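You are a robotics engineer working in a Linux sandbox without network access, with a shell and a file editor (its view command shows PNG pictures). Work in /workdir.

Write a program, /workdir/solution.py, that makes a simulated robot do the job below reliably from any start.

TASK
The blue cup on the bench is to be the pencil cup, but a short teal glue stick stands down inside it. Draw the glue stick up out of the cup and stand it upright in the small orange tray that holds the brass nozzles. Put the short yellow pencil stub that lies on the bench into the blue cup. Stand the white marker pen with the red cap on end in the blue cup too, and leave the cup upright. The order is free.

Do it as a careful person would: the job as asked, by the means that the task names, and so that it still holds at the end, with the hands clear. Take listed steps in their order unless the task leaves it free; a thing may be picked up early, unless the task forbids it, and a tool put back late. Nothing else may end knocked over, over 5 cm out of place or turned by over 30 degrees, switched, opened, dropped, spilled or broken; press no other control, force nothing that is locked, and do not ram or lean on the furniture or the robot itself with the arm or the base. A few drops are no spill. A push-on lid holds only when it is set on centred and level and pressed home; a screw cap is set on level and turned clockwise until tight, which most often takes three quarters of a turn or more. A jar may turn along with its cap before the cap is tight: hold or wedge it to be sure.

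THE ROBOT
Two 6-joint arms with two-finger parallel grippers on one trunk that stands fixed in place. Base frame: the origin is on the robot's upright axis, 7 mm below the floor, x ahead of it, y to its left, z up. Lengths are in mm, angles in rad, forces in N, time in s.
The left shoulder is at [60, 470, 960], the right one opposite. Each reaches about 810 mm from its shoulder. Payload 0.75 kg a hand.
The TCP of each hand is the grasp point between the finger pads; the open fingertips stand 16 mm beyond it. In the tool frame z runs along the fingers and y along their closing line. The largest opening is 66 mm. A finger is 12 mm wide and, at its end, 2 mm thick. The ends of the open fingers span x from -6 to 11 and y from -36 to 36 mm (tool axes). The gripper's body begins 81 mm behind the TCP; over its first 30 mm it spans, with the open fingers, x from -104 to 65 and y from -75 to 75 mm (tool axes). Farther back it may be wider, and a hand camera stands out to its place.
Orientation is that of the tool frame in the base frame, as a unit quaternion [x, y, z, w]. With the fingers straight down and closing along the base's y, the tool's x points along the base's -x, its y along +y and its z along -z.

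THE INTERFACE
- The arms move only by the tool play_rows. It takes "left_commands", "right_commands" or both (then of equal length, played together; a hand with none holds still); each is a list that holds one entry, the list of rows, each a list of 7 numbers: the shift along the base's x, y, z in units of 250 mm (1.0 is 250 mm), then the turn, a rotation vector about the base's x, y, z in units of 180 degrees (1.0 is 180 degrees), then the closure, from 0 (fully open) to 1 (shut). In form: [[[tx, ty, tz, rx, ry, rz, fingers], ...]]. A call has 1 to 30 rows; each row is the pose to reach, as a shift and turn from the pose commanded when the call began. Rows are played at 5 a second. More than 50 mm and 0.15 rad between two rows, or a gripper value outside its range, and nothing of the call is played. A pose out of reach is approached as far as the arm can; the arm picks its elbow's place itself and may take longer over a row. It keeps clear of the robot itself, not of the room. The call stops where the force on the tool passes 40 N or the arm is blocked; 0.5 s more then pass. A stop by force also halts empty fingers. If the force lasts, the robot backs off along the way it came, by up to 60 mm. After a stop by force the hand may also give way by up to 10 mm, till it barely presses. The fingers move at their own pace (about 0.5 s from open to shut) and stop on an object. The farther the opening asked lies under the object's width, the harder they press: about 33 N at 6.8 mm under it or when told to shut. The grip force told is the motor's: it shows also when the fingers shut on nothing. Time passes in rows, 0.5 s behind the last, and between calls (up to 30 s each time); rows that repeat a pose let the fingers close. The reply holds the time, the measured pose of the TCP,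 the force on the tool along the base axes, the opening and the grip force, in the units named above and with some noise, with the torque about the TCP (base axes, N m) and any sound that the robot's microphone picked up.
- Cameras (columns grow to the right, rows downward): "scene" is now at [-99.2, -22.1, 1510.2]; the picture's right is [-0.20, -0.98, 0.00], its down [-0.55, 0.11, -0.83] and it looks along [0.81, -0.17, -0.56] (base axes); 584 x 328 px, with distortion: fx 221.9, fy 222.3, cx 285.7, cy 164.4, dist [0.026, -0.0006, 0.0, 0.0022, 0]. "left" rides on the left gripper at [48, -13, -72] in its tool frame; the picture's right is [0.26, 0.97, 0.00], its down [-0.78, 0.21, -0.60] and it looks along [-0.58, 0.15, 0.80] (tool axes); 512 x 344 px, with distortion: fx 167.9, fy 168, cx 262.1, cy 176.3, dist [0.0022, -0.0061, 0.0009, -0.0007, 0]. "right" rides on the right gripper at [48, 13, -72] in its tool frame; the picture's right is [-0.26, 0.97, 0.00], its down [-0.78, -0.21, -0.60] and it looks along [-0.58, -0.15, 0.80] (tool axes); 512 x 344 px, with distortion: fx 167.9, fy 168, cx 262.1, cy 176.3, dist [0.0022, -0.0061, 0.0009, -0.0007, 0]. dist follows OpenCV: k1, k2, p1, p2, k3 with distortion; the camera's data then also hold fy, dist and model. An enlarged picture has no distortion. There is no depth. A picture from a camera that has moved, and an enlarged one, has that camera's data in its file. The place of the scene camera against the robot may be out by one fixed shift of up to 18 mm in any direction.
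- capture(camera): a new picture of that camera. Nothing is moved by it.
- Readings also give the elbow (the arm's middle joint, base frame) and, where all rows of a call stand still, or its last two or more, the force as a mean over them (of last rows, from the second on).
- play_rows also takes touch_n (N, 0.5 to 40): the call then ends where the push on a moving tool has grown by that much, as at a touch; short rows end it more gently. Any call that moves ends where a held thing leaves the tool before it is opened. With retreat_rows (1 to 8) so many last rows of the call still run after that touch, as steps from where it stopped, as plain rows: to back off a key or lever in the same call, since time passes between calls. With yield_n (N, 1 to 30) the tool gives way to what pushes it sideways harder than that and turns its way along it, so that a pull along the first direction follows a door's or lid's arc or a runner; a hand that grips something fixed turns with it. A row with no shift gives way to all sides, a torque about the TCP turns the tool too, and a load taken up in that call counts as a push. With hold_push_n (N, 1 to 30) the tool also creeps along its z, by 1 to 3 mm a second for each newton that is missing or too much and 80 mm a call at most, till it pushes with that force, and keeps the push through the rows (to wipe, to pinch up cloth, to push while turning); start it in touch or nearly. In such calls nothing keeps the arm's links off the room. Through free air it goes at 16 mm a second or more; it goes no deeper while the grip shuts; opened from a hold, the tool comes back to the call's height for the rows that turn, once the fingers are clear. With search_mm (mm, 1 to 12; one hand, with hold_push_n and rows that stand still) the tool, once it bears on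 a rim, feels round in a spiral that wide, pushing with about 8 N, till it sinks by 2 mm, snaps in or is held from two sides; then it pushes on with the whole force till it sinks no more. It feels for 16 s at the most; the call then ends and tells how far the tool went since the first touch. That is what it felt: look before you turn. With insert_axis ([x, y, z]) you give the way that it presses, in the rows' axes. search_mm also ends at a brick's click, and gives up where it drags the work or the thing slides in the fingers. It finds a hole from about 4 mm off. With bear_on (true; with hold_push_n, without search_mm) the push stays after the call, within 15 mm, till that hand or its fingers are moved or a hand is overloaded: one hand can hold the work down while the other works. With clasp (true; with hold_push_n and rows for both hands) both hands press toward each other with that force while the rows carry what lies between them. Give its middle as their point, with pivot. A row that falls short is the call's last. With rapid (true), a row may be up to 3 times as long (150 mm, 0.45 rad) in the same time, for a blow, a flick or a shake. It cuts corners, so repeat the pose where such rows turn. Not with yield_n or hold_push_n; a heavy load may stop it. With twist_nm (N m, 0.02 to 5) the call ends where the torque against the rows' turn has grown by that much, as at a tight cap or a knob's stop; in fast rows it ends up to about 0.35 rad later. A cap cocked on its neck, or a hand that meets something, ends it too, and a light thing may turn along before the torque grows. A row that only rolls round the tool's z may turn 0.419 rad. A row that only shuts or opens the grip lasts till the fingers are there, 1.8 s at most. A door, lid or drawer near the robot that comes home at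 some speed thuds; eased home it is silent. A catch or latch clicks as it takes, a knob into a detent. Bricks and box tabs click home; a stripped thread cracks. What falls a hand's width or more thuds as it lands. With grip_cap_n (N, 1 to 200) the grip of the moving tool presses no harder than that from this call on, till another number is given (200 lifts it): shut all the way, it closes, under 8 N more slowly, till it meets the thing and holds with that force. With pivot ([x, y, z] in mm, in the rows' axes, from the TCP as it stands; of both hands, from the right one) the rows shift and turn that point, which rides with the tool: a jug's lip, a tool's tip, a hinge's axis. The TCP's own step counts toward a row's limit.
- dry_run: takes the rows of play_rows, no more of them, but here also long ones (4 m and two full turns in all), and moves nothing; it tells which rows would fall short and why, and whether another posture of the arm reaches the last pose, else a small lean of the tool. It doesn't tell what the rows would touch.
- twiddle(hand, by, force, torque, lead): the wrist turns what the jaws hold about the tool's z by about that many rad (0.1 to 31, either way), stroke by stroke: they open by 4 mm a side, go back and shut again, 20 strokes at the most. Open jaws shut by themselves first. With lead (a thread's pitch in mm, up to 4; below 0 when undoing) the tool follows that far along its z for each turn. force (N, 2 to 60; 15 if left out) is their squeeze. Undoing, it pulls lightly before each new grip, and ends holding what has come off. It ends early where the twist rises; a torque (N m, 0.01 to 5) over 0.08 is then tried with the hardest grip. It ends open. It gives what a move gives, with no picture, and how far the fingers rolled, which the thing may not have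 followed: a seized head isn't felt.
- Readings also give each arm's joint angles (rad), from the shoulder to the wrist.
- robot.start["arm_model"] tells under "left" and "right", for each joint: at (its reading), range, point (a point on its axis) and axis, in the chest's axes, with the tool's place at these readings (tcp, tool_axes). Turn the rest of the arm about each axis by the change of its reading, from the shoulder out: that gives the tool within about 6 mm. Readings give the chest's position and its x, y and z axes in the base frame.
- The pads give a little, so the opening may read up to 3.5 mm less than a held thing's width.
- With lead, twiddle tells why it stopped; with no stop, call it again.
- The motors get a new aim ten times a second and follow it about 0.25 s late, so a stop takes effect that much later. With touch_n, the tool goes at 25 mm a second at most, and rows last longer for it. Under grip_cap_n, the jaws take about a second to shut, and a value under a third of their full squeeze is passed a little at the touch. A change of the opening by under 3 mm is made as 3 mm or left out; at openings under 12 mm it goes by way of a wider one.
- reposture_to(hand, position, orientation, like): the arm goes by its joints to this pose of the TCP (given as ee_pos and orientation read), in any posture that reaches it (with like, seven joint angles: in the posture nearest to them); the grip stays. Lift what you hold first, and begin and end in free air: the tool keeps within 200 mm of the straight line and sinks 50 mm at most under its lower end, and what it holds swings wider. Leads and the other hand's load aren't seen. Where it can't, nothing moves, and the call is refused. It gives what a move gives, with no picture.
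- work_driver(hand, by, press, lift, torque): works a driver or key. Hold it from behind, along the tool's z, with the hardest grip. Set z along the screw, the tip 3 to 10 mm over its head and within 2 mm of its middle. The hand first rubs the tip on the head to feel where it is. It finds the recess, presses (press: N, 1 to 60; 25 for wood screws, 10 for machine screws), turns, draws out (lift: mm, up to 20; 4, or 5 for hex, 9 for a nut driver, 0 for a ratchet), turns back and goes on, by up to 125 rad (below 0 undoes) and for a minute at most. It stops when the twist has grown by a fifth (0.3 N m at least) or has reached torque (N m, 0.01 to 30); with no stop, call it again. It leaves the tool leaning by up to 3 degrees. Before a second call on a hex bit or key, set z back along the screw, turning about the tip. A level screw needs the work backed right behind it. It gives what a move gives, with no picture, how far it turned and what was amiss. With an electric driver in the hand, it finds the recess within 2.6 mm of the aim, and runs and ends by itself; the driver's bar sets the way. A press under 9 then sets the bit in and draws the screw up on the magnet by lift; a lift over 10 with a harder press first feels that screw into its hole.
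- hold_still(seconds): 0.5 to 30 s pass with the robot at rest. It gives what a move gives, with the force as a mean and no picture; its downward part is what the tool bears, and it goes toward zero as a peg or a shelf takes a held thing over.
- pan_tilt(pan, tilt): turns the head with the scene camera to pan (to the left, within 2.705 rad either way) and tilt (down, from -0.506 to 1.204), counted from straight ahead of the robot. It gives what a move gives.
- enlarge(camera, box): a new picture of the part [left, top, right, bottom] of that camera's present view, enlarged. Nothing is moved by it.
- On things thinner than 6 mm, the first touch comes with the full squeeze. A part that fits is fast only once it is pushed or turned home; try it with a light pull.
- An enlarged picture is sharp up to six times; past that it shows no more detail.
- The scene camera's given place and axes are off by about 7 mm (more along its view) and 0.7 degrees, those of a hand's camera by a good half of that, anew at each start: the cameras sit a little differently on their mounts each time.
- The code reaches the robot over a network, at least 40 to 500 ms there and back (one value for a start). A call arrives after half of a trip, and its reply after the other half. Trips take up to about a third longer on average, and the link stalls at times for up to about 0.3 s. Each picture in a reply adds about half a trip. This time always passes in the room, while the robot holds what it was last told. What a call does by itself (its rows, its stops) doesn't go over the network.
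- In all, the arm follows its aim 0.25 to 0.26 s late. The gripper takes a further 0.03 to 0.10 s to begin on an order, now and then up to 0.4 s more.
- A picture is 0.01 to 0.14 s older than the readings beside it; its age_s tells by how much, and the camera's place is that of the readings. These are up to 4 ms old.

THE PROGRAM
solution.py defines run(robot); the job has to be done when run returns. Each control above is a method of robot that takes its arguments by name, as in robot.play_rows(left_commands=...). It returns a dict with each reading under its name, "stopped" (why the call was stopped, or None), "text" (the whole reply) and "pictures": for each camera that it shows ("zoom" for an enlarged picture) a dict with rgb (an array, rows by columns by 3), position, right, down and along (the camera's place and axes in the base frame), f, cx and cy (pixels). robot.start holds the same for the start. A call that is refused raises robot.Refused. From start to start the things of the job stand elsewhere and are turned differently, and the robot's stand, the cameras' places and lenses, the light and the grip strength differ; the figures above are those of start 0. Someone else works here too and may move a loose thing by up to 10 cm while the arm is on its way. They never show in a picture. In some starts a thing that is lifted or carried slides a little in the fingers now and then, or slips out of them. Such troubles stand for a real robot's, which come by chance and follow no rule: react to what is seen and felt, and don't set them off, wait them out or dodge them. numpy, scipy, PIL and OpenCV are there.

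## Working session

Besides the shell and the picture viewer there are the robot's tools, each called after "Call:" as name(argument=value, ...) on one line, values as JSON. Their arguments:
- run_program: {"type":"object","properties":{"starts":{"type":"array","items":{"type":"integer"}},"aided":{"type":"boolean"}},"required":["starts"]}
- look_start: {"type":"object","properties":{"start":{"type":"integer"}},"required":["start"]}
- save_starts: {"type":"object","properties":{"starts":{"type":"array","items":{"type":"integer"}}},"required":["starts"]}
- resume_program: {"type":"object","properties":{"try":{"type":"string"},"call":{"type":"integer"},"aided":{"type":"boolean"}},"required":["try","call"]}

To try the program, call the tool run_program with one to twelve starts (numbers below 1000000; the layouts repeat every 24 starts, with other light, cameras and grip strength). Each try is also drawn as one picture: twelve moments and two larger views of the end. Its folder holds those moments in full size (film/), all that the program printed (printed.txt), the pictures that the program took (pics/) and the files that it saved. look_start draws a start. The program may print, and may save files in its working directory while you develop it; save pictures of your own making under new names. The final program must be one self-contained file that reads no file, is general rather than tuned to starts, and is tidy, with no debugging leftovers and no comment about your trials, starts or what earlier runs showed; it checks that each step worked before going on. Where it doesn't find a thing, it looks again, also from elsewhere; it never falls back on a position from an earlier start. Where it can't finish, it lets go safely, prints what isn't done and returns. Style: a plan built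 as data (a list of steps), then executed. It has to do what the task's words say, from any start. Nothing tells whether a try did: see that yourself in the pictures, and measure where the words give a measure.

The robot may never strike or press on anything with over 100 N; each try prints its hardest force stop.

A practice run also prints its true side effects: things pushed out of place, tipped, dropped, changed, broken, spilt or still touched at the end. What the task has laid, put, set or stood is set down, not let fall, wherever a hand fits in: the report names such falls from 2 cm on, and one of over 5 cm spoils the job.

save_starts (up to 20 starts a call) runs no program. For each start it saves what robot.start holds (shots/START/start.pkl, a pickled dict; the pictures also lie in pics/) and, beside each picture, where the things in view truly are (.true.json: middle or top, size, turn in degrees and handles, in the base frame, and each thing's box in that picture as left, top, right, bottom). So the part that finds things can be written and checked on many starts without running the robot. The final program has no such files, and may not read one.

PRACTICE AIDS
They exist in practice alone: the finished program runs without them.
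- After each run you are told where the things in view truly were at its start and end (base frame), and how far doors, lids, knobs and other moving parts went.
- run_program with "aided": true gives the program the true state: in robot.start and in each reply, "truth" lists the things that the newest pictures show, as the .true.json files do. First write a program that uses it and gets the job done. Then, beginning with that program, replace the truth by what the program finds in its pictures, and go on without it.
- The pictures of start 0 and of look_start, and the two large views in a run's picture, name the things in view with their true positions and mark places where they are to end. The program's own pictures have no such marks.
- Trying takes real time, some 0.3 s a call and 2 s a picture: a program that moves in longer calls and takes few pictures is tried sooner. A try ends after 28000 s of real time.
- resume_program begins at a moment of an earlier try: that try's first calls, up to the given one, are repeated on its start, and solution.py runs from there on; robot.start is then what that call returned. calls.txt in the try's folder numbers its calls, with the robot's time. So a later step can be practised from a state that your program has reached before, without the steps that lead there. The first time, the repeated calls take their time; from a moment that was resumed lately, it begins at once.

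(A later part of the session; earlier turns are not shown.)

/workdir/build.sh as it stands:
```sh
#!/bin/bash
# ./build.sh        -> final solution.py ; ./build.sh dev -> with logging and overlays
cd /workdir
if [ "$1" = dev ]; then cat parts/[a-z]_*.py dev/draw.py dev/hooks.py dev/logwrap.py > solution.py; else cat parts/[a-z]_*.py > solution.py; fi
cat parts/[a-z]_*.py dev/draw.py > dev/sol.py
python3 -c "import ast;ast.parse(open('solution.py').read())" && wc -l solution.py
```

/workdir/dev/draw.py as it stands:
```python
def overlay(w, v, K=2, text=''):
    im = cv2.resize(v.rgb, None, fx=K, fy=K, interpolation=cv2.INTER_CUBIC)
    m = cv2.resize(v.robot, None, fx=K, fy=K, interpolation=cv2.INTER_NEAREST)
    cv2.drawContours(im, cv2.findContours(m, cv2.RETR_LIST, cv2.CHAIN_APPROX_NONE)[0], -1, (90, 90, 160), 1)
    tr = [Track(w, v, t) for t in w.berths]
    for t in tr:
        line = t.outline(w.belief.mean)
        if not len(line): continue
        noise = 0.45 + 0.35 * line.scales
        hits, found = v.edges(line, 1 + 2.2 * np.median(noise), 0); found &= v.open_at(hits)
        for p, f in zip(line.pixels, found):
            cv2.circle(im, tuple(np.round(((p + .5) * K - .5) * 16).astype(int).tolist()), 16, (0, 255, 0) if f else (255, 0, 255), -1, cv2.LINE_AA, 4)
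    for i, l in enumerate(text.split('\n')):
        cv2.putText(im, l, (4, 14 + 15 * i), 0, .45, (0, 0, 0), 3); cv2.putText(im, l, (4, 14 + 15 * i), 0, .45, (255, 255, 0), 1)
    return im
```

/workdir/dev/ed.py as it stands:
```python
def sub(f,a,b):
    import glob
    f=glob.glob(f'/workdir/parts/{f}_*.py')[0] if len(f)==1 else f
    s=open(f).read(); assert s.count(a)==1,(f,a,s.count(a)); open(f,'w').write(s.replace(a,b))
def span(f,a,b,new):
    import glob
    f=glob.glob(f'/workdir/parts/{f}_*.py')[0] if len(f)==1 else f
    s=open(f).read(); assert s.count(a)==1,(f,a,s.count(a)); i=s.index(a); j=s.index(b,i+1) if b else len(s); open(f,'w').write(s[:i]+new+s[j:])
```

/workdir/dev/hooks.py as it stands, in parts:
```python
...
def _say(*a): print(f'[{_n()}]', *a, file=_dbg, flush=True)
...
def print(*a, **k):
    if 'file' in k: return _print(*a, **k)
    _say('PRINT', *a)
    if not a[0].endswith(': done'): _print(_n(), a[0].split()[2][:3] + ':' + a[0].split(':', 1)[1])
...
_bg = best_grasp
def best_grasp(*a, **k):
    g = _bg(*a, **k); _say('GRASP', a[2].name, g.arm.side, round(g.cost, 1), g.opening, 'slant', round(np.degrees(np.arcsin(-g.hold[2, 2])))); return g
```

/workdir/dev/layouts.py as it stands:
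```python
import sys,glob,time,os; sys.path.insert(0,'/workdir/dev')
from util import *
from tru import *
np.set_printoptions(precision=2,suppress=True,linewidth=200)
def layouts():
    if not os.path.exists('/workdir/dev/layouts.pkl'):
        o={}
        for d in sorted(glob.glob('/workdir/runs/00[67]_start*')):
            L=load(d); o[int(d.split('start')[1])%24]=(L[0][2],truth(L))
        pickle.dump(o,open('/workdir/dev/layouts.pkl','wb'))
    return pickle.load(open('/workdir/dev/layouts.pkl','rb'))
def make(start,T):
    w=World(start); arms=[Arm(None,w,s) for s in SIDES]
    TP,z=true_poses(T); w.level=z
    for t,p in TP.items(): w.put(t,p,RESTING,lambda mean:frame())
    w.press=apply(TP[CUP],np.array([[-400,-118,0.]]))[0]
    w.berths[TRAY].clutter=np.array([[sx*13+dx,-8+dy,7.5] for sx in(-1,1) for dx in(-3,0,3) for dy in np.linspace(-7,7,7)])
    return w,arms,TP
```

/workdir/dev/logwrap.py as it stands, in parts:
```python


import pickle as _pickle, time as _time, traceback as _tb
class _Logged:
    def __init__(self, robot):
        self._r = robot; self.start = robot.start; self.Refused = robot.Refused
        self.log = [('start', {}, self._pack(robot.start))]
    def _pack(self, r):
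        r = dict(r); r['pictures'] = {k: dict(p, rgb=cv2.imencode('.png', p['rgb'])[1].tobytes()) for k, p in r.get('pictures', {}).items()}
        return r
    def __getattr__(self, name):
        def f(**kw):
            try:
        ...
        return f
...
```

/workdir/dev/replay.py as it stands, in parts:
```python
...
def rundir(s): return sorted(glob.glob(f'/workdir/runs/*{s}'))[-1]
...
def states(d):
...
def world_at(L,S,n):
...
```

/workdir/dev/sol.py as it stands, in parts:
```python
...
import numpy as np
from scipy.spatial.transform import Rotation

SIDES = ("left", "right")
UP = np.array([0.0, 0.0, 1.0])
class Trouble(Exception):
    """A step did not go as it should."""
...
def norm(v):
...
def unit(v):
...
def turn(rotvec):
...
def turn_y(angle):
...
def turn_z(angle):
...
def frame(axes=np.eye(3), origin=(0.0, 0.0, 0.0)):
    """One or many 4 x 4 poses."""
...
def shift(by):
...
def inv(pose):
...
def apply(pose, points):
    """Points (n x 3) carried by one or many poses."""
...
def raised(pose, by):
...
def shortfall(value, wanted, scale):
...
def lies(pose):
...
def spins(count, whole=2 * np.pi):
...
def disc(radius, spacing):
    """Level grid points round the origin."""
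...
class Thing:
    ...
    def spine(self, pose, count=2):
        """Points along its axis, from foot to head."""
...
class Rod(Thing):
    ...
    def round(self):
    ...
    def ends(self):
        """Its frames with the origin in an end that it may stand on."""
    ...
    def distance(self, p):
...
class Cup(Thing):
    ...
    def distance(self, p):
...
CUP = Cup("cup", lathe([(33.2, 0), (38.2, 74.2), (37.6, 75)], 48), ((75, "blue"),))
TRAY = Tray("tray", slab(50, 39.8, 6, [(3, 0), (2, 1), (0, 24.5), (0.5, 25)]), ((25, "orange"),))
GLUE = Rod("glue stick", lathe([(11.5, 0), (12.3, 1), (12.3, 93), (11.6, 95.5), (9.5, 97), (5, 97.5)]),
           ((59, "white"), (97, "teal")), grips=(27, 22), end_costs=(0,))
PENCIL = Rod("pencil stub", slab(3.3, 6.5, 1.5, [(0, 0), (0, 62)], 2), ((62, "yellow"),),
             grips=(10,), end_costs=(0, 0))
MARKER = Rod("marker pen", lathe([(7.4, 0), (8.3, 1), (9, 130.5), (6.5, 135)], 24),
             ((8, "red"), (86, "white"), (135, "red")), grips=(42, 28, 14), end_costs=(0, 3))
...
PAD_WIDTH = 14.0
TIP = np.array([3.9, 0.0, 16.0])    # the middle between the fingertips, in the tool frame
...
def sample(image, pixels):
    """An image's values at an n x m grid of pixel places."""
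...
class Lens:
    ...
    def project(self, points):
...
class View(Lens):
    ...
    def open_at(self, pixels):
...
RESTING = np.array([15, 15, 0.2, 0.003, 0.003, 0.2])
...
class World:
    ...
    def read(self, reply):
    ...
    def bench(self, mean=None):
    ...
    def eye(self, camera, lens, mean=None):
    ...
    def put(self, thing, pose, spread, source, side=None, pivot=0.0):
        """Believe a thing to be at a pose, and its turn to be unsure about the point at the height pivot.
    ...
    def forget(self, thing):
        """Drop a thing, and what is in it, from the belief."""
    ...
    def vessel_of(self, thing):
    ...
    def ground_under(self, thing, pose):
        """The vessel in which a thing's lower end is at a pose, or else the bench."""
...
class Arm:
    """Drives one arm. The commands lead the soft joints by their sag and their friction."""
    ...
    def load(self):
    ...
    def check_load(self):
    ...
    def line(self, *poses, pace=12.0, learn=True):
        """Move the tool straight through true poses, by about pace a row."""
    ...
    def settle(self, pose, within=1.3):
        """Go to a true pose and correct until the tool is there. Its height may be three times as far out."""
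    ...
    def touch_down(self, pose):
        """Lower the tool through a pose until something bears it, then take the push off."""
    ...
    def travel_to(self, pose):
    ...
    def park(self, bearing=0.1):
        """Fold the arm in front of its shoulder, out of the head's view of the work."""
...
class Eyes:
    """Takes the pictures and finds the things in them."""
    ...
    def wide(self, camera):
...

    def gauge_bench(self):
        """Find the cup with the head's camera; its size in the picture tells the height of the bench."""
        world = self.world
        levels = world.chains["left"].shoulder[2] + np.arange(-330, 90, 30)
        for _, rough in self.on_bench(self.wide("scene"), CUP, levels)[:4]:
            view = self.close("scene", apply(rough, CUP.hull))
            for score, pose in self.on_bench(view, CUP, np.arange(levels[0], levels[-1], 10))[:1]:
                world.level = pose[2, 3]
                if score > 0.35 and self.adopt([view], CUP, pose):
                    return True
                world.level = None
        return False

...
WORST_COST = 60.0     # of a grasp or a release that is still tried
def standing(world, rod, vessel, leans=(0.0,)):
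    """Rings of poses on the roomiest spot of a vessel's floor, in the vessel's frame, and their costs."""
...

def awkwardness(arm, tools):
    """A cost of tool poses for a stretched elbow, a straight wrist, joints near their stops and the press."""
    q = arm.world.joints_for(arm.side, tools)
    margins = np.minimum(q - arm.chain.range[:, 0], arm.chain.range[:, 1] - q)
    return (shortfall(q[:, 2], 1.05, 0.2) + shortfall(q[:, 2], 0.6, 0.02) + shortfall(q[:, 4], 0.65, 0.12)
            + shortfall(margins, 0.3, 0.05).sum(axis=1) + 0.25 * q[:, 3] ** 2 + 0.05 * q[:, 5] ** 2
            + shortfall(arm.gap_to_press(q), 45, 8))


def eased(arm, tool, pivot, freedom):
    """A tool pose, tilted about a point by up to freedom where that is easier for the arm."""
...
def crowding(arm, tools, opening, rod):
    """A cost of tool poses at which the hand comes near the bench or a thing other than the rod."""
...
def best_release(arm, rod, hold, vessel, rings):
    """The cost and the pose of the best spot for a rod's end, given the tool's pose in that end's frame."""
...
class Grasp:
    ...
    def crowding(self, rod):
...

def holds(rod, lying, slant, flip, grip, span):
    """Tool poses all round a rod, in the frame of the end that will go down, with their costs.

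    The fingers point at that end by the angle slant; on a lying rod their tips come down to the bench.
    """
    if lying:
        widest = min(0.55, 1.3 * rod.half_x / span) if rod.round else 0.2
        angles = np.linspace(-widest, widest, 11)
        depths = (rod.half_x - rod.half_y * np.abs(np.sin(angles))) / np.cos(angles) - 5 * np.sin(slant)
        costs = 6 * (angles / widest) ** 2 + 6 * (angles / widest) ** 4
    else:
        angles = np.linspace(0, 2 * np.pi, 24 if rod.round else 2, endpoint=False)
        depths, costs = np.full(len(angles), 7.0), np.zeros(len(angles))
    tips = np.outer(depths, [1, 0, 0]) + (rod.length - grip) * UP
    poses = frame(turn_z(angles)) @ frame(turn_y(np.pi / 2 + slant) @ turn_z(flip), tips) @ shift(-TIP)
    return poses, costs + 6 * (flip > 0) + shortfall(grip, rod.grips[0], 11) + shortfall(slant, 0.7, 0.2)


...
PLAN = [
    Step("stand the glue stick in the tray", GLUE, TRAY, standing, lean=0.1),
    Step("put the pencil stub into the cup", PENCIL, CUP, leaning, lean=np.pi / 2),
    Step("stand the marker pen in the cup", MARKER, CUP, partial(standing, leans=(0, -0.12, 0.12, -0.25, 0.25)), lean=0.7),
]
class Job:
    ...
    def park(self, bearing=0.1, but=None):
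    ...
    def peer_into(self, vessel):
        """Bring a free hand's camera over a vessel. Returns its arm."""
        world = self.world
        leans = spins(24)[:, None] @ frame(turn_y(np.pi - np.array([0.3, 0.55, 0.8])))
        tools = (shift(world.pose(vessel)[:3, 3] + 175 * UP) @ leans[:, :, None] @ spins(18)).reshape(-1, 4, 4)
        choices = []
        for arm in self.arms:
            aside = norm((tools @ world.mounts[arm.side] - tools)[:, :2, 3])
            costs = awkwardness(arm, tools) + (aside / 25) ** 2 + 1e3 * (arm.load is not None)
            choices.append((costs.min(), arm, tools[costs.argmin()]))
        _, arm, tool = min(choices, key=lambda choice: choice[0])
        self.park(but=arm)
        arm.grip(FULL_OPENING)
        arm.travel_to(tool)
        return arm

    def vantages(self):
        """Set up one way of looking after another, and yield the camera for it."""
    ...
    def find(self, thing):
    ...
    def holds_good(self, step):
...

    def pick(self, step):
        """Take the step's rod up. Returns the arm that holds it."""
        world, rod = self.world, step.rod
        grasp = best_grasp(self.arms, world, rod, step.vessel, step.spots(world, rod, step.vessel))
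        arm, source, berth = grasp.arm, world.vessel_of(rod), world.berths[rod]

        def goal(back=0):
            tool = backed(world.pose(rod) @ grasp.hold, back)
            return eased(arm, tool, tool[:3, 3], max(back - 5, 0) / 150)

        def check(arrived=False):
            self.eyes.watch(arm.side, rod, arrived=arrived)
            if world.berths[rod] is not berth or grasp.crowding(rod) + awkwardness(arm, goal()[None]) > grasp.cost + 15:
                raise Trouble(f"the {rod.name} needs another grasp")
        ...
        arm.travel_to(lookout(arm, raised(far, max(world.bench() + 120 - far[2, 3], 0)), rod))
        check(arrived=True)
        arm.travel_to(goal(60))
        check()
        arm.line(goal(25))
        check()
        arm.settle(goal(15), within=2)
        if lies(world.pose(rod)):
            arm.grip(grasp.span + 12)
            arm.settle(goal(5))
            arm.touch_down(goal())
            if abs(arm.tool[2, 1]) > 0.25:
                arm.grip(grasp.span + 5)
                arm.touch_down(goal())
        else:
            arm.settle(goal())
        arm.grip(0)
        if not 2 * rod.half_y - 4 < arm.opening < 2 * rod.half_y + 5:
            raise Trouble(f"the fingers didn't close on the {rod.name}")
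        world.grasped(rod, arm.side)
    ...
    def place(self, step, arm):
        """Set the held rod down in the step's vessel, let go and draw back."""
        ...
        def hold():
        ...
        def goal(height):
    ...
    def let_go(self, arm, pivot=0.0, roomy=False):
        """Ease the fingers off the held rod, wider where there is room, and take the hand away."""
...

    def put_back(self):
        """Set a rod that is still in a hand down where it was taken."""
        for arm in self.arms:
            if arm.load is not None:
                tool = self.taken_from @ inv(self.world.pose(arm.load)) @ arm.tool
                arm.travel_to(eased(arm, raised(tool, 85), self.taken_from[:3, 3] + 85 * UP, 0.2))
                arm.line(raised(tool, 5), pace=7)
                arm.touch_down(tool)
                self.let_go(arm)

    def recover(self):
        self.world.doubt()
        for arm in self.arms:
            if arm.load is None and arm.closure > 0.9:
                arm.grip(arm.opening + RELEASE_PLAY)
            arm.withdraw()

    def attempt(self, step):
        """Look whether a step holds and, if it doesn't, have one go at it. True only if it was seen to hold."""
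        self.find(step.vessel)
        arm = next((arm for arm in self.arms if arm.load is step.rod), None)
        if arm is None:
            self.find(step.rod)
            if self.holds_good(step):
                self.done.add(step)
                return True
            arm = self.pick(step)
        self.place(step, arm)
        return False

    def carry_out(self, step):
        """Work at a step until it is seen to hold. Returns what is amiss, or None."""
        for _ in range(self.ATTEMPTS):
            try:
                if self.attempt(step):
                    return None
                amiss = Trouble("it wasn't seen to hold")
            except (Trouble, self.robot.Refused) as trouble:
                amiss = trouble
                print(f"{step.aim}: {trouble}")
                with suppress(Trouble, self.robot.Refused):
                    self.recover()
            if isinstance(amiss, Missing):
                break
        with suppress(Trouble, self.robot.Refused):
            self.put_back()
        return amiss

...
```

```bash
cd /workdir && python3 - <<'E'
import sys; sys.path.insert(0,'dev')
from ed import *
sub('f','''    def gauge_bench(self):''','''    def clearings(self, around):
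        """Points on the bench round a place, and how far the bare wood reaches round each."""
        view, cells, points = self.wide("scene"), around + disc(420, 5), around + disc(300, 15)
        pixels = view.project(apply(inv(self.world.eye("scene", view)), cells))
        bare = view.open_at(pixels) & (sample(view.maps["wood"], pixels[:, None])[:, 0] > 0.5)
        return points, KDTree(cells[~bare]).query(points)[0]

    def gauge_bench(self):''')
sub('a','from scipy.spatial.transform','from scipy.spatial import KDTree\nfrom scipy.spatial.transform')
sub('g','''def awkwardness(arm, tools):''','''def lying(world, rod, vessel, points, room):
    """Rings of poses on the handiest open patch of the bench for each arm, in a vessel's frame, and their costs."""
    postures = spins(32) @ frame(turn_y(np.pi / 2), [-rod.length / 2, 0, rod.half_x])
    cramped = (shortfall(room - rod.length / 2, 35, 7)
               + shortfall(world.distance(points, [rod]) - rod.length / 2, 80, 20))
    rings = []
    for chain in world.chains.values():
        costs = cramped + ((norm(points - chain.shoulder) - 440) / 60) ** 2
        rings.append((costs.min(), inv(world.pose(vessel)) @ shift(points[costs.argmin()]) @ postures))
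    return rings


def awkwardness(arm, tools):''')
span('g','def holds(',None,'''def ways_to_upend(rod):
    """Ways (cost, end, grip, slant) to take a rod so that one of its ends can go down into a vessel."""
    slants = np.radians(np.arange(10, 76, 5))
    return [(cost + shortfall(grip, rod.grips[0], 11) + shortfall(slant, 0.7, 0.2), end, grip, slant)
            for (end, cost), grip, slant in product(zip(rod.ends(), rod.end_costs), rod.grips, slants)]


def ways_to_shift(rod):
    """Ways (cost, end, grip, slant) to take a rod anywhere along its length."""
    return [(4 * abs(slant), frame(), grip, slant)
            for grip, slant in product(np.linspace(8, rod.length - 8, 7), np.linspace(-1.2, 1.2, 17))]


def holds(rod, on_ground, grip, slant, span):
    """Tool poses all round a rod, in the frame of one of its ends, with their costs.

    The fingers point at that end by the angle slant, and take the rod by grip short of its other end. On a lying
    rod their tips come down to the bench. The hand's camera is best on the side of that end.
    """
    if on_ground:
        widest = min(0.55, 1.3 * rod.half_x / span) if rod.round else 0.2
        angles = np.linspace(-widest, widest, 11)
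        depths = (rod.half_x - rod.half_y * np.abs(np.sin(angles))) / np.cos(angles) - 5 * abs(np.sin(slant))
        costs = 6 * (angles / widest) ** 2 + 6 * (angles / widest) ** 4
    else:
        angles = np.linspace(0, 2 * np.pi, 24 if rod.round else 2, endpoint=False)
        depths, costs = np.full(len(angles), 7.0), np.zeros(len(angles))
    tips = np.outer(depths, [1, 0, 0]) + (rod.length - grip) * UP
    for flip in (0, np.pi):
        poses = frame(turn_z(angles)) @ frame(turn_y(np.pi / 2 + slant) @ turn_z(flip), tips) @ shift(-TIP)
        yield poses, costs + 6 * (slant * np.cos(flip) < 0)


def best_grasp(arms, rod, ways, vessel, rings):
    """The grasp that is easiest both to take where the rod is and to let go of on one of the spots, or None.

    A lying rod that is hard to get at is taken askew, and the closing fingers swing it round.
    """
    world = arms[0].world
    pose, best = world.pose(rod), Grasp(WORST_COST)
    skews, lift = ((0, -0.4, 0.4, -0.8, 0.8), 25) if lies(pose) else ((0,), 70)
    for skew, arm, (base, end, grip, slant) in product(skews, arms, ways):
        pivot = shift((rod.length - grip) * UP)
        swung = end @ pivot @ frame(turn([skew, 0, 0])) @ inv(pivot)
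        span = (2 * rod.half_y + PAD_WIDTH * abs(np.sin(skew))) / np.cos(skew)
        if skew:
            gap = world.distance(rod.spine(pose @ swung, 16), [rod]).min()
            base += 8 + 12 * abs(skew) + shortfall(gap, rod.half_y + 4, 1)
        for poses, costs in holds(rod, lies(pose), grip, slant, span) if base < best.cost else ():
            tools = pose @ swung @ poses
            costs += base + (awkwardness(arm, tools) + awkwardness(arm, raised(tools, lift))) / 2
            for index in np.argsort(costs)[:3]:
                if costs[index] < best.cost:
                    grasp = min((Grasp(costs[index] + tightness, arm, swung @ poses[index], span, span + play)
                                 for play, tightness in ((22, 0), (12, 2.5))),
                                key=lambda option: option.cost + option.crowding(rod))
                    grasp.cost += grasp.crowding(rod)
                    if grasp.cost < best.cost:
                        grasp.cost += best_release(arm, rod, poses[index], vessel, rings)[0]
                    best = min(best, grasp, key=lambda option: option.cost)
    return best if best.arm else None
''')
sub('h','''    def pick(self, step):
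        """Take the step's rod up. Returns the arm that holds it."""
        world, rod = self.world, step.rod
        grasp = best_grasp(self.arms, world, rod, step.vessel, step.spots(world, rod, step.vessel))
        arm, source, berth = grasp.arm, world.vessel_of(rod), world.berths[rod]
''','''    def pick(self, rod, grasp):
        """Take a rod up, and look again and again on the way to it."""
        world, arm = self.world, grasp.arm
        source, berth = world.vessel_of(rod), world.berths[rod]
''')
sub('h','''pace=8)
        return arm
''','''pace=8)
''')
sub('h','''            arm.grip(grasp.span + 12)
            arm.settle(goal(5))
            arm.touch_down(goal())
            if abs(arm.tool[2, 1]) > 0.25:''','''            roll = abs(arm.tool[2, 1])
            arm.grip(grasp.span + 12)
            arm.settle(goal(5 + 10 * roll))
            arm.touch_down(goal())
            if roll > 0.25:''')
span('h','    def put_back(self):','    def recover(self):','''    def set_down(self, arm, pose):
        rod = arm.load
        tool = pose @ inv(self.world.pose(rod)) @ arm.tool
        arm.travel_to(eased(arm, raised(tool, 85), pose[:3, 3] + 85 * UP, 0.2))
        arm.line(raised(tool, 5), pace=7)
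        arm.touch_down(tool)
        self.let_go(arm)
        self.world.forget(rod)

    def put_back(self):
        """Set a rod that is still in a hand down where it was taken."""
        for arm in self.arms:
            if arm.load is not None:
                self.set_down(arm, self.taken_from)

    def lay_in_the_open(self, rod, vessel):
        """Move a rod that can't go straight from where it is into its vessel to an open patch of the bench."""
        world = self.world
        self.park()
        rings = lying(world, rod, vessel, *self.eyes.clearings(world.pose(vessel)[:3, 3]))
        grasp = best_grasp(self.arms, rod, ways_to_shift(rod), vessel, rings)
        if grasp is None:
            raise Trouble(f"no hand gets at the {rod.name}")
        self.pick(rod, grasp)
        _, spot = best_release(grasp.arm, rod, inv(world.pose(rod)) @ grasp.arm.tool, vessel, rings)
        self.set_down(grasp.arm, world.pose(vessel) @ spot)

''')
span('h','''        self.find(step.vessel)
        arm = next(''','    def carry_out(','''        rod, vessel = step.rod, step.vessel
        self.find(vessel)
        if all(arm.load is not rod for arm in self.arms):
            self.find(rod)
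            if self.holds_good(step):
                self.done.add(step)
                return True
            grasp = best_grasp(self.arms, rod, ways_to_upend(rod), vessel, step.spots(self.world, rod, vessel))
            if grasp is None:
                self.lay_in_the_open(rod, vessel)
                return False
            self.pick(rod, grasp)
        self.place(step, next(arm for arm in self.arms if arm.load is rod))
        return False

''')
s=open('dev/hooks.py').read()
s=s[:s.index("    g = _bg(")]+'''    g = _bg(*a, **k); _say('GRASP', a[1].name, *((g.arm.side, round(g.cost, 1), round(g.opening, 1), 'slant', round(np.degrees(np.arcsin(-g.hold[2, 2])))) if g else ('NONE',))); return g
'''
open('dev/hooks.py','w').write(s)
E
./build.sh dev; grep -n "best_grasp" dev/*.py | grep -v "sol.py\|hooks"; cat > dev/neartest.py <<'E'
from layouts import *
from replay import *
rng=np.random.default_rng(int(sys.argv[1])); ims=[]
for r in sys.argv[2:]:
    d=rundir(r); L=load(d); S=states(d)
    n=[k for k in S if L[k][0]=='capture' and L[k][1]['camera']=='scene' and S[k]['level']][0]
    m=[k for k in S if len(S[k]['berths'])==5][0]
    for rod,vessel,fn in((GLUE,TRAY,standing),(PENCIL,CUP,leaning),(MARKER,CUP,PLAN[2].spots)):
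        w,v=world_at(L,S,m)
        class R: start=L[0][2]; capture=lambda camera:L[n][2]
        e=Eyes(R,w); arms=[Arm(None,w,s) for s in SIDES]
        if rod is not GLUE: w.put(GLUE,w.pose(TRAY)@standing(w,GLUE,TRAY)[0][1][0],RESTING,lambda mean:frame())
        if rod is MARKER: w.forget(PENCIL)
        cl=e.clearings(w.pose(vessel)[:3,3]); out=f'{r[-2:]} {rod.name[:3]}'; k=0; tmax=0
        while k<14:
            a=rng.uniform(0,7); p=shift(np.r_[w.pose(CUP)[:2,3]+rng.uniform(45,130)*np.array([np.cos(a),np.sin(a)]),w.bench()])@frame(turn_z(rng.uniform(0,7)))@frame(turn_y(np.pi/2),[-rod.length/2,0,rod.half_x])
            sp=rod.spine(p,14)
            if w.distance(sp,[rod]).min()<rod.half_y or w.ground_under(rod,p)!='bench': continue
            k+=1; w.put(rod,p,RESTING,lambda mean:frame()); t0=time.time()
            g=best_grasp(arms,rod,ways_to_upend(rod),vessel,fn(w,rod,vessel))
            if g: out+=f' {g.cost:3.0f}'
            else:
                rings=lying(w,rod,vessel,*cl); g=best_grasp(arms,rod,ways_to_shift(rod),vessel,rings)
                if not g: out+=f' XX(gap {w.distance(sp,[rod]).min()-rod.half_y:.0f} d {min(norm(sp-c.shoulder).min() for c in w.chains.values()):.0f})'
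                else:
                    spot=best_release(g.arm,rod,g.hold,vessel,rings)[1]; w.put(rod,w.pose(vessel)@spot,RESTING,lambda mean:frame())
                    g2=best_grasp(arms,rod,ways_to_upend(rod),vessel,fn(w,rod,vessel)); out+=f' ({g.cost:.0f}>{g2 and round(g2.cost)})'
            tmax=max(tmax,time.time()-t0)
        print(out,f'| t {tmax:.0f}',[round(c) for c,_ in lying(w,rod,vessel,*cl)],flush=True)
E
cd dev; export OMP_NUM_THREADS=1; timeout 550 python3 neartest.py 0 018_start53 018_start57 017_start20 > /tmp/o1 & timeout 550 python3 neartest.py 1 018_start61 018_start63 018_start65 >/tmp/o2; wait; cat /tmp/o1 /tmp/o2
```

```text
1752 solution.py
dev/movetest.py:15:            try: g=best_grasp(arms,w,rod,CUP,fn(w,rod,CUP)); out+=f' {g.arm.side[0]}{g.cost:2.0f}'
dev/plantest.py:14:        try: g=best_grasp(arms,w,rod,ves,spots)
53 glu XX(gap 19 d 717)  40 XX(gap 22 d 702)   9  18 (12>22) (20>11)  17   2   1 (41>1) (7>59)  14 (6>1) | t 5 [8, 3]
53 pen  14  11 (42>6)   6  13  15  11  11  57 XX(gap 56 d 732) XX(gap 38 d 748)  11 XX(gap 1 d 713)  14 | t 7 [3, 2]
53 mar  59   6  55   4   4  44   2  45   1   5   4   3   4 XX(gap 8 d 680) | t 5 [14, 7]
57 glu (34>3) (7>2)  32  40   2  50  36 (6>2)  17 (12>1)  47   7 (19>3)   5 | t 3 [4, 16]
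57 pen  21  54  44   1  47   1  52 (7>1)  36 XX(gap 28 d 684)   8  52  55   1 | t 7 [0, 11]
57 mar  51   4  34  31   6  13  13  11   4  58  42  10   4  27 | t 4 [7, 22]
20 glu  57   8  29  36  48  22  32   8   1   1   2  37  14   1 | t 4 [45, 12]
20 pen   1   1   2   1   1   2  30  10   1   2   1   4   1  15 | t 4 [27, 0]
20 mar   4   1   5   5   4   1   5   2   4   4   9   4   5   4 | t 1 [55, 0]
61 glu  16 XX(gap 22 d 730)   3  13 XX(gap 13 d 724)  22 (11>1) (28>40) (6>50) (5>20)  58 (9>3) (53>1) XX(gap 7 d 725) | t 5 [2, 6]
61 pen XX(gap 0 d 713)  10  10 (38>14)  22  19 XX(gap 31 d 737)  10  21  38 XX(gap 4 d 646)  22   7  27 | t 9 [0, 1]
61 mar   1  10  12   6   5   4   4   4  26   2  11   4  12   4 | t 2 [8, 12]
63 glu (9>5) (32>30)   1   4  58   1  37 (9>1)  25 (33>5) (17>1)  59  26  13 | t 5 [6, 7]
63 pen  42 (60>1)  56 XX(gap 14 d 688)   2  19   1   5   1   6  53  54   7  55 | t 9 [5, 3]
63 mar  24   1  54   3  25   4   3  25   6 XX(gap 8 d 673)   1  14  11  23 | t 8 [15, 15]
65 glu  30  36   7  19  24  11  42  16   1  38 (11>43) XX(gap 27 d 728)  60  47 | t 4 [11, 11]
65 pen XX(gap 18 d 685)  57  43 XX(gap 58 d 742)  46  58  26  45   6   4 XX(gap 37 d 727)   3 (36>3)   4 | t 7 [4, 4]
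65 mar   4   4  14  19   1   8  20   4   1   1  18  12   4  11 | t 1 [19, 16]
```

```bash
cd /workdir && python3 - <<'E'
import sys; sys.path.insert(0,'dev')
from ed import *
span('g','def lying(','def awkwardness','''def lying(world, rod, vessel, points, room):
    """Rings of poses on the handiest open patch of the bench for each arm, in a vessel's frame, and their costs.

    A rod is easiest to take up again with its foot away from the shoulder.
    """
    postures = spins(32) @ frame(turn_y(np.pi / 2), [-rod.length / 2, 0, rod.half_x])
    cramped = (shortfall(room - rod.length / 2, 35, 7)
               + shortfall(world.distance(points, [rod]) - rod.length / 2, 80, 20))
    rings = []
    for chain in world.chains.values():
        costs = cramped + ((norm(points - chain.shoulder) - 440) / 60) ** 2
        point = points[costs.argmin()]
        ring = inv(world.pose(vessel)) @ shift(point) @ postures
        handy = postures[:, :3, 2] @ unit(chain.shoulder - point) > 0.6
        rings += [(costs.min(), ring[handy]), (costs.min() + 10, ring[~handy])]
    return rings


''')
E
cat > dev/scen_relay.py <<'E'


_bg2 = best_grasp; _once = set()
def best_grasp(arms, rod, ways, vessel, rings):
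    if rod not in _once:
        _once.add(rod); return None
    return _bg2(arms, rod, ways, vessel, rings)
E
cat > build.sh <<'E'
#!/bin/bash
# ./build.sh -> final solution.py ; ./build.sh dev [dev/scen_x.py] -> with logging and overlays (and a test scenario)
cd /workdir
if [ "$1" = dev ]; then cat parts/[a-z]_*.py dev/draw.py dev/hooks.py $2 dev/logwrap.py > solution.py; else cat parts/[a-z]_*.py > solution.py; fi
cat parts/[a-z]_*.py dev/draw.py > dev/sol.py
python3 -c "import ast;ast.parse(open('solution.py').read())" && wc -l solution.py
E
./build.sh dev dev/scen_relay.py; python3 dev/smoke.py 016_start50 | tail -5
```

```text
1765 solution.py
CRASH KeyError('scene')
smoke reached 37 of 158
```

Call:
run_program(starts=[53,57,68,66], aided=true)

```text
start 53: the program ran to its end; ended at 426 s after 298 calls; force stops 0; side effects: none; picture: runs/019_start53/film.png
truly, at the start (base frame, mm): glue stick middle [551.0, 20.0, 919.0], turned -95.0 degrees; screw tray top [407.0, 248.0, 864.0], turned -78.0 degrees; carpenter pencil middle [385.0, 143.0, 865.0], turned -10.0 degrees; printed cup middle [551.0, 20.0, 899.0], turned -95.0 degrees; marker pen middle [638.0, -82.0, 870.0], turned -33.0 degrees; brass nozzle middle [403.0, 234.0, 869.0], turned -88.0 degrees; brass nozzle middle [398.0, 259.0, 869.0], turned -88.0 degrees; screw tray middle [407.0, 248.0, 874.0], turned -78.0 degrees; press ram middle [468.0, 429.0, 1024.0], slid to -0.0 (shut 0.0, open 62.0); press lever middle [509.0, 468.0, 1121.0], turned to -0.0 degrees (shut 0.0, open 110.0); sanding block middle [547.0, 302.0, 876.0], turned -95.0 degrees; ball bearing middle [573.0, 149.0, 865.0], turned -95.0 degrees; printed wheel middle [589.0, 217.0, 867.0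], turned -95.0 degrees; ball bearing middle [613.0, 145.0, 865.0], turned -95.0 degrees; cleaning cloth middle [295.0, 295.0, 727.0], its own corners [[300.0, 408.0, 648.0], [281.0, 181.0, 656.0], [294.0, 188.0, 656.0], [306.0, 415.0, 663.0]], 9% lying open
truly, at the end (base frame, mm): glue stick middle [418.0, 277.0, 914.0], turned -56.0 degrees; screw tray top [408.0, 248.0, 864.0], turned -78.0 degrees; carpenter pencil middle [568.0, 8.0, 901.0], turned -127.0 degrees; printed cup middle [552.0, 20.0, 899.0], turned -95.0 degrees; marker pen middle [533.0, 26.0, 938.0], turned 66.0 degrees; press ram middle [468.0, 429.0, 1024.0], slid to -0.0 (shut 0.0, open 62.0); press lever middle [509.0, 468.0, 1121.0], turned to -0.0 degrees (shut 0.0, open 110.0); screw tray middle [408.0, 248.0, 874.0], turned -78.0 degrees; sanding block middle [547.0, 302.0, 876.0], turned -95.0 degrees; cleaning cloth middle [295.0, 295.0, 727.0], its own corners [[300.0, 408.0, 648.0], [281.0, 181.0, 656.0], [294.0, 188.0, 656.0], [306.0, 415.0, 663.0]], 9% lying open; steel cup middle [637.0, 414.0, 891.0], turned -95.0 degrees
truly, parts that move: press ram slides from 0 (shut) to 62 (open) mm: -0 at the start, -0 to -0 on the way, -0 at the end; press lever turns from 0 (shut) to 110 (open) degrees: -0 at the start, -0 to -0 on the way, -0 at the end
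241 mar: the marker pen slipped out of the fingers

start 57: the program ran to its end; ended at 384 s after 262 calls; force stops 0; side effects: none; picture: runs/019_start57/film.png
truly, at the start (base frame, mm): glue stick middle [550.0, 89.0, 919.0], turned -132.0 degrees; screw tray top [505.0, 237.0, 864.0], turned 130.0 degrees; carpenter pencil middle [439.0, 186.0, 865.0], turned 60.0 degrees; printed cup middle [550.0, 89.0, 899.0], turned -132.0 degrees; marker pen middle [595.0, -101.0, 870.0], turned -163.0 degrees; screw tray middle [505.0, 237.0, 874.0], turned 130.0 degrees; ball bearing middle [645.0, 178.0, 865.0], turned -132.0 degrees
truly, at the end (base frame, mm): glue stick middle [509.0, 207.0, 914.0], turned -63.0 degrees; screw tray top [505.0, 237.0, 864.0], turned 130.0 degrees; carpenter pencil middle [565.0, 76.0, 901.0], turned -133.0 degrees; printed cup middle [550.0, 89.0, 899.0], turned -133.0 degrees; marker pen middle [545.0, 96.0, 938.0], turned 8.0 degrees; brass nozzle middle [503.0, 252.0, 869.0], turned 120.0 degrees; screw tray middle [505.0, 237.0, 874.0], turned 130.0 degrees; brass nozzle middle [519.0, 232.0, 869.0], turned 120.0 degrees
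truly, parts that move: press ram slides from 0 (shut) to 62 (open) mm: -0 at the start, -0 to -0 on the way, -0 at the end; press lever turns from 0 (shut) to 110 (open) degrees: -0 at the start, -0 to -0 on the way, -0 at the end

start 68: the program ran to its end; ended at 412 s after 254 calls; force stops 0; side effects: none; picture: runs/019_start68/film.png
truly, at the start (base frame, mm): glue stick middle [374.0, -382.0, 923.0], turned 178.0 degrees; screw tray top [475.0, -262.0, 869.0], turned 164.0 degrees; carpenter pencil middle [322.0, -207.0, 869.0], turned 21.0 degrees; printed cup middle [374.0, -382.0, 903.0], turned 178.0 degrees; marker pen middle [310.0, -494.0, 875.0], turned 144.0 degrees; screw tray middle [475.0, -262.0, 878.0], turned 164.0 degrees; ball bearing middle [504.0, -396.0, 869.0], turned 178.0 degrees; ball bearing middle [503.0, -436.0, 869.0], turned 178.0 degrees
truly, at the end (base frame, mm): glue stick middle [496.0, -285.0, 918.0], turned -79.0 degrees; screw tray top [475.0, -262.0, 869.0], turned 164.0 degrees; carpenter pencil middle [387.0, -369.0, 904.0], turned 133.0 degrees; printed cup middle [375.0, -380.0, 903.0], turned 179.0 degrees; marker pen middle [363.0, -392.0, 942.0], turned 105.0 degrees; ball bearing middle [503.0, -436.0, 869.0], turned 178.0 degrees; ball bearing middle [504.0, -396.0, 869.0], turned 178.0 degrees; hex driver middle [498.0, -536.0, 872.0], turned 178.0 degrees; screw tray middle [475.0, -262.0, 878.0], turned 164.0 degrees; brass nozzle middle [465.0, -251.0, 874.0], turned 154.0 degrees; brass nozzle middle [489.0, -258.0, 874.0], turned 154.0 degrees; printed wheel middle [574.0, -408.0, 872.0], turned 178.0 degrees
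truly, parts that move: press ram slides from 0 (shut) to 62 (open) mm: -0 at the start, -0 to -0 on the way, -0 at the end; press lever turns from 0 (shut) to 110 (open) degrees: -0 at the start, -0 to -0 on the way, -0 at the end

start 66: the program ran to its end; ended at 475 s after 336 calls; force stops 0; side effects: none; picture: runs/019_start66/film.png
truly, at the start (base frame, mm): glue stick middle [536.0, 2.0, 922.0], turned -139.0 degrees; screw tray top [554.0, 244.0, 868.0], turned -104.0 degrees; carpenter pencil middle [336.0, 56.0, 868.0], turned -116.0 degrees; printed cup middle [536.0, 2.0, 903.0], turned -139.0 degrees; marker pen middle [476.0, -113.0, 874.0], turned 172.0 degrees; screw tray middle [554.0, 244.0, 877.0], turned -104.0 degrees
truly, at the end (base frame, mm): glue stick middle [577.0, 264.0, 917.0], turned 145.0 degrees; screw tray top [554.0, 243.0, 868.0], turned -104.0 degrees; carpenter pencil middle [548.0, -15.0, 905.0], turned 40.0 degrees; printed cup middle [535.0, 2.0, 903.0], turned -140.0 degrees; marker pen middle [528.0, 9.0, 942.0], turned 155.0 degrees; brass nozzle middle [550.0, 257.0, 873.0], turned -114.0 degrees; brass nozzle middle [543.0, 233.0, 873.0], turned -114.0 degrees; screw tray middle [554.0, 243.0, 877.0], turned -104.0 degrees
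truly, parts that move: press ram slides from 0 (shut) to 62 (open) mm: -0 at the start, -0 to -0 on the way, -0 at the end; press lever turns from 0 (shut) to 110 (open) degrees: -0 at the start, -0 to -0 on the way, -0 at the end
147 pen: the pencil stub is not where it was
175 pen: the pencil stub slipped out of the fingers
281 mar: the marker pen slipped out of the fingers
```

```bash
cd /workdir && python3 dev/score.py 019; python3 dev/slips.py 19; for n in marker pencil glue; do python3 dev/grips.py 19 $n; done; grep -h "GRASP\|adopt glue" runs/019_start53/dbg.txt runs/019_start66/dbg.txt
```

```text
53 dz 6 tilts 0 70 90 grips 23.2 23.2 23.2 11.9 11.9 15.4 15.7 | 241 stopped in row 6 (right hand): the held thing left the tool; the comma
57 dz 3 tilts 0 69 89 grips 23.8 23.5 12.0 12.0 19.2 19.2 | 
66 dz 2 tilts 0 72 90 grips 23.5 23.5 11.9 11.9 11.9 15.6 19.0 16.7 | 175 stopped in row 6 (left hand): the held thing left the tool; the comman ; 281 stopped in row 6 (left hand): the held thing left the tool; the comman
68 dz 5 tilts 0 63 89 grips 23.4 23.5 11.8 11.8 15.7 19.0 | 
019_start53  marker pen right 22.1 40.0 slant 0 |  15.4 calls 1 dt 2.4 dz 24 stopped in row 6 ( ([638.0, -82.0, 870.0], -33.0) ([641.0, -67.0, 871.0], -31.0)
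019_start66  pencil stub left 10.0 35.0 slant 35 |  11.9 calls 1 dt 2.5 dz 24 stopped in row 6 ( ([411.0, 38.0, 868.0], -137.0) ([407.0, 41.0, 868.0], -137.0)
019_start66  marker pen left 0.7 40.0 slant 35 |  19.0 calls 1 dt 2.4 dz 22 stopped in row 6 ( ([387.0, 45.0, 874.0], 91.0) ([377.0, 45.0, 875.0], 90.0)
19_53 0 roll -0.53 at   9 depth  2.5 y  1.8 depth  2.5 y  1.5 [15.4, 0.0, 8.1, 8.1] SLIP
19_53 -20 roll -0.53 at  42 depth  1.7 y  3.2 depth  1.5 y  2.9 [15.7, 15.7, 15.7, 15.7] 
19_57 0 roll  0.43 at 127 depth  3.0 y  1.8 depth  2.9 y  2.1 [19.2, 19.2, 19.2, 19.2] 
19_57 35 roll -0.00 at  93 depth  4.8 y -1.8 depth  4.8 y -1.4 [19.2, 19.2, 19.2, 19.2] 
19_66 0 roll  0.22 at  27 depth  4.7 y -0.1 depth  5.5 y -0.7 [15.6, 15.6, 15.6, 15.6] 
19_66 35 roll -0.01 at  92 depth  4.3 y  2.0 depth  4.3 y  3.3 [19.0, 0.0, 8.2, 8.2] SLIP
19_66 35 roll -0.01 at  93 depth  3.9 y  2.2 depth  3.7 y  2.2 [16.7, 16.7, 16.7, 16.7] 
19_68 0 roll  0.01 at   7 depth 10.4 y -0.4 depth 10.3 y -0.6 [15.7, 15.7, 15.7, 15.7] 
19_68 25 roll -0.11 at  93 depth  4.4 y  0.4 depth  4.2 y  0.2 [19.0, 19.0, 19.0, 19.0] 
19_53 0 roll -0.00 at  46 depth  5.0 y -0.5 depth  4.9 y -0.5 [11.9, 11.9, 11.9, 11.9] 
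19_53 30 roll  0.09 at  49 depth  0.2 y  0.5 depth  0.2 y  0.9 [11.9, 11.9, 11.9, 11.9] 
19_57 0 roll -0.00 at  54 depth  3.3 y -0.1 depth  3.2 y -0.5 [12.0, 12.0, 12.0, 12.0] 
19_57 30 roll -0.08 at  48 depth  0.3 y  1.3 depth  0.5 y  1.4 [12.0, 12.0, 12.0, 12.0] 
19_66 0 roll -0.00 at  15 depth  4.8 y  0.8 depth  4.8 y -0.9 [11.9, 11.9, 11.9, 11.9] 
19_66 35 roll -0.08 at  52 depth -1.0 y  0.3 depth -0.7 y  0.6 [11.9, 0.0, 8.2, 8.2] SLIP
19_66 35 roll -0.07 at  47 depth -0.7 y -2.0 depth -0.2 y -1.6 [11.9, 11.9, 11.9, 11.9] 
19_68 0 roll  0.01 at   8 depth  4.4 y -0.9 depth  4.4 y -1.0 [11.8, 11.8, 11.8, 11.8] 
19_68 -25 roll  0.00 at   9 depth  2.2 y  0.2 depth  2.1 y  0.1 [11.8, 11.8, 11.8, 11.8] 
19_53 0 roll  0.00 at  91 depth  6.6 y  0.1 depth  6.7 y  0.0 [23.2, 23.2, 23.2, 23.2] 
19_53 -17 roll -0.22 at  50 depth  6.0 y -0.0 depth  5.7 y  0.5 [23.2, 23.2, 23.2, 23.2] 
19_53 30 roll -0.22 at  73 depth  3.7 y -0.4 depth  3.7 y -0.3 [23.2, 23.2, 23.2, 23.2] 
19_57 0 roll -0.00 at  90 depth  6.9 y -0.1 depth  7.8 y  0.5 [23.8, 23.8, 23.8, 23.5] 
19_57 35 roll  0.00 at  71 depth  7.4 y -0.9 depth  7.5 y -0.1 [23.5, 23.5, 23.5, 23.5] 
19_66 0 roll -0.00 at  90 depth  6.5 y -0.4 depth  6.9 y -0.5 [23.5, 23.5, 23.5, 23.5] 
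19_66 35 roll  0.00 at  72 depth  7.7 y -0.5 depth  7.6 y -0.9 [23.5, 23.5, 23.5, 23.5] 
19_68 43 roll  0.00 at  90 depth  7.9 y -0.3 depth  8.3 y -0.3 [23.4, 23.4, 23.4, 23.4] 
19_68 35 roll  0.00 at  71 depth  8.0 y  1.6 depth  8.0 y  1.0 [23.5, 23.5, 23.5, 23.5] 
[24] adopt glue stick False strain 1 glu 1.00/0.48 [622.3 304.6 898.2] tilt 90
[25] adopt glue stick True strain 3 glu 0.57/0.88 [560.   20.3 894.4] tilt 0
[32] GRASP glue stick right 5.0 46.6 slant 0
[61] adopt glue stick True strain 0 glu 1.00/0.95 [405.6 -10.5 879.9] tilt 90
[61] GRASP glue stick NONE
[62] GRASP glue stick left 13.7 46.6 slant -17
[97] adopt glue stick True strain 0 glu 1.00/0.95 [441.1 103.1 877. ] tilt 90
[97] GRASP glue stick left 3.2 46.6 slant 30
[140] GRASP pencil stub left 3.6 35.0 slant 0
[173] GRASP pencil stub left 7.8 35.0 slant 30
[219] GRASP marker pen right 22.1 40.0 slant 0
[249] GRASP marker pen right 28.1 30.0 slant -20
[23] adopt glue stick False strain 0 glu 1.00/0.40 [767.9 136.  899.3] tilt 90
[26] adopt glue stick True strain 0 glu 0.58/0.94 [537.2  -3.3 896.7] tilt 0
[33] GRASP glue stick left 5.9 46.6 slant 0
[63] adopt glue stick True strain 0 glu 1.00/0.97 [451.   52.3 884.6] tilt 90
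[63] GRASP glue stick left 0.8 46.6 slant 35
[107] GRASP pencil stub left 1.8 35.0 slant 0
[139] GRASP pencil stub left 13.4 35.0 slant 30
[154] GRASP pencil stub left 10.0 35.0 slant 35
[183] GRASP pencil stub left 9.7 35.0 slant 35
[229] GRASP marker pen right 8.4 40.0 slant 0
[263] GRASP marker pen left 0.7 40.0 slant 35
[289] GRASP marker pen left 0.7 40.0 slant 35
```

```bash
cd /workdir
cat > dev/scen_drop.py <<'E'


_follow = Arm.follow; _count = {}; _rng = []
def _follow2(a, path, learn=True):
    if not _rng: _rng.append(np.random.default_rng(int(abs(a.robot.start['pictures']['scene']['f']) * 1000)))
    if a.load is not None:
        k = _count[a.load] = _count.get(a.load, int(_rng[0].choice([1, 2, 2, 2] if a.load is GLUE else [2, 2, 2, 3]))) - 1
        if k == 0:
            _follow(a, path[:int(len(path) * _rng[0].uniform(0.15, 1)) + 1], learn)
            _say('LETGO', a.load.name, a.load.spine(a.world.pose(a.load)).ravel())
            a.grip(a.opening + 8); a.grip(0); a.check_load()
    _follow(a, path, learn)
Arm.follow = _follow2
E
./build.sh dev dev/scen_drop.py; python3 dev/smoke.py 016_start50 | tail -3
```

```text
1771 solution.py
75 glu: the glue stick is not where it was
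CRASH KeyError('scene')
smoke reached 92 of 158
```

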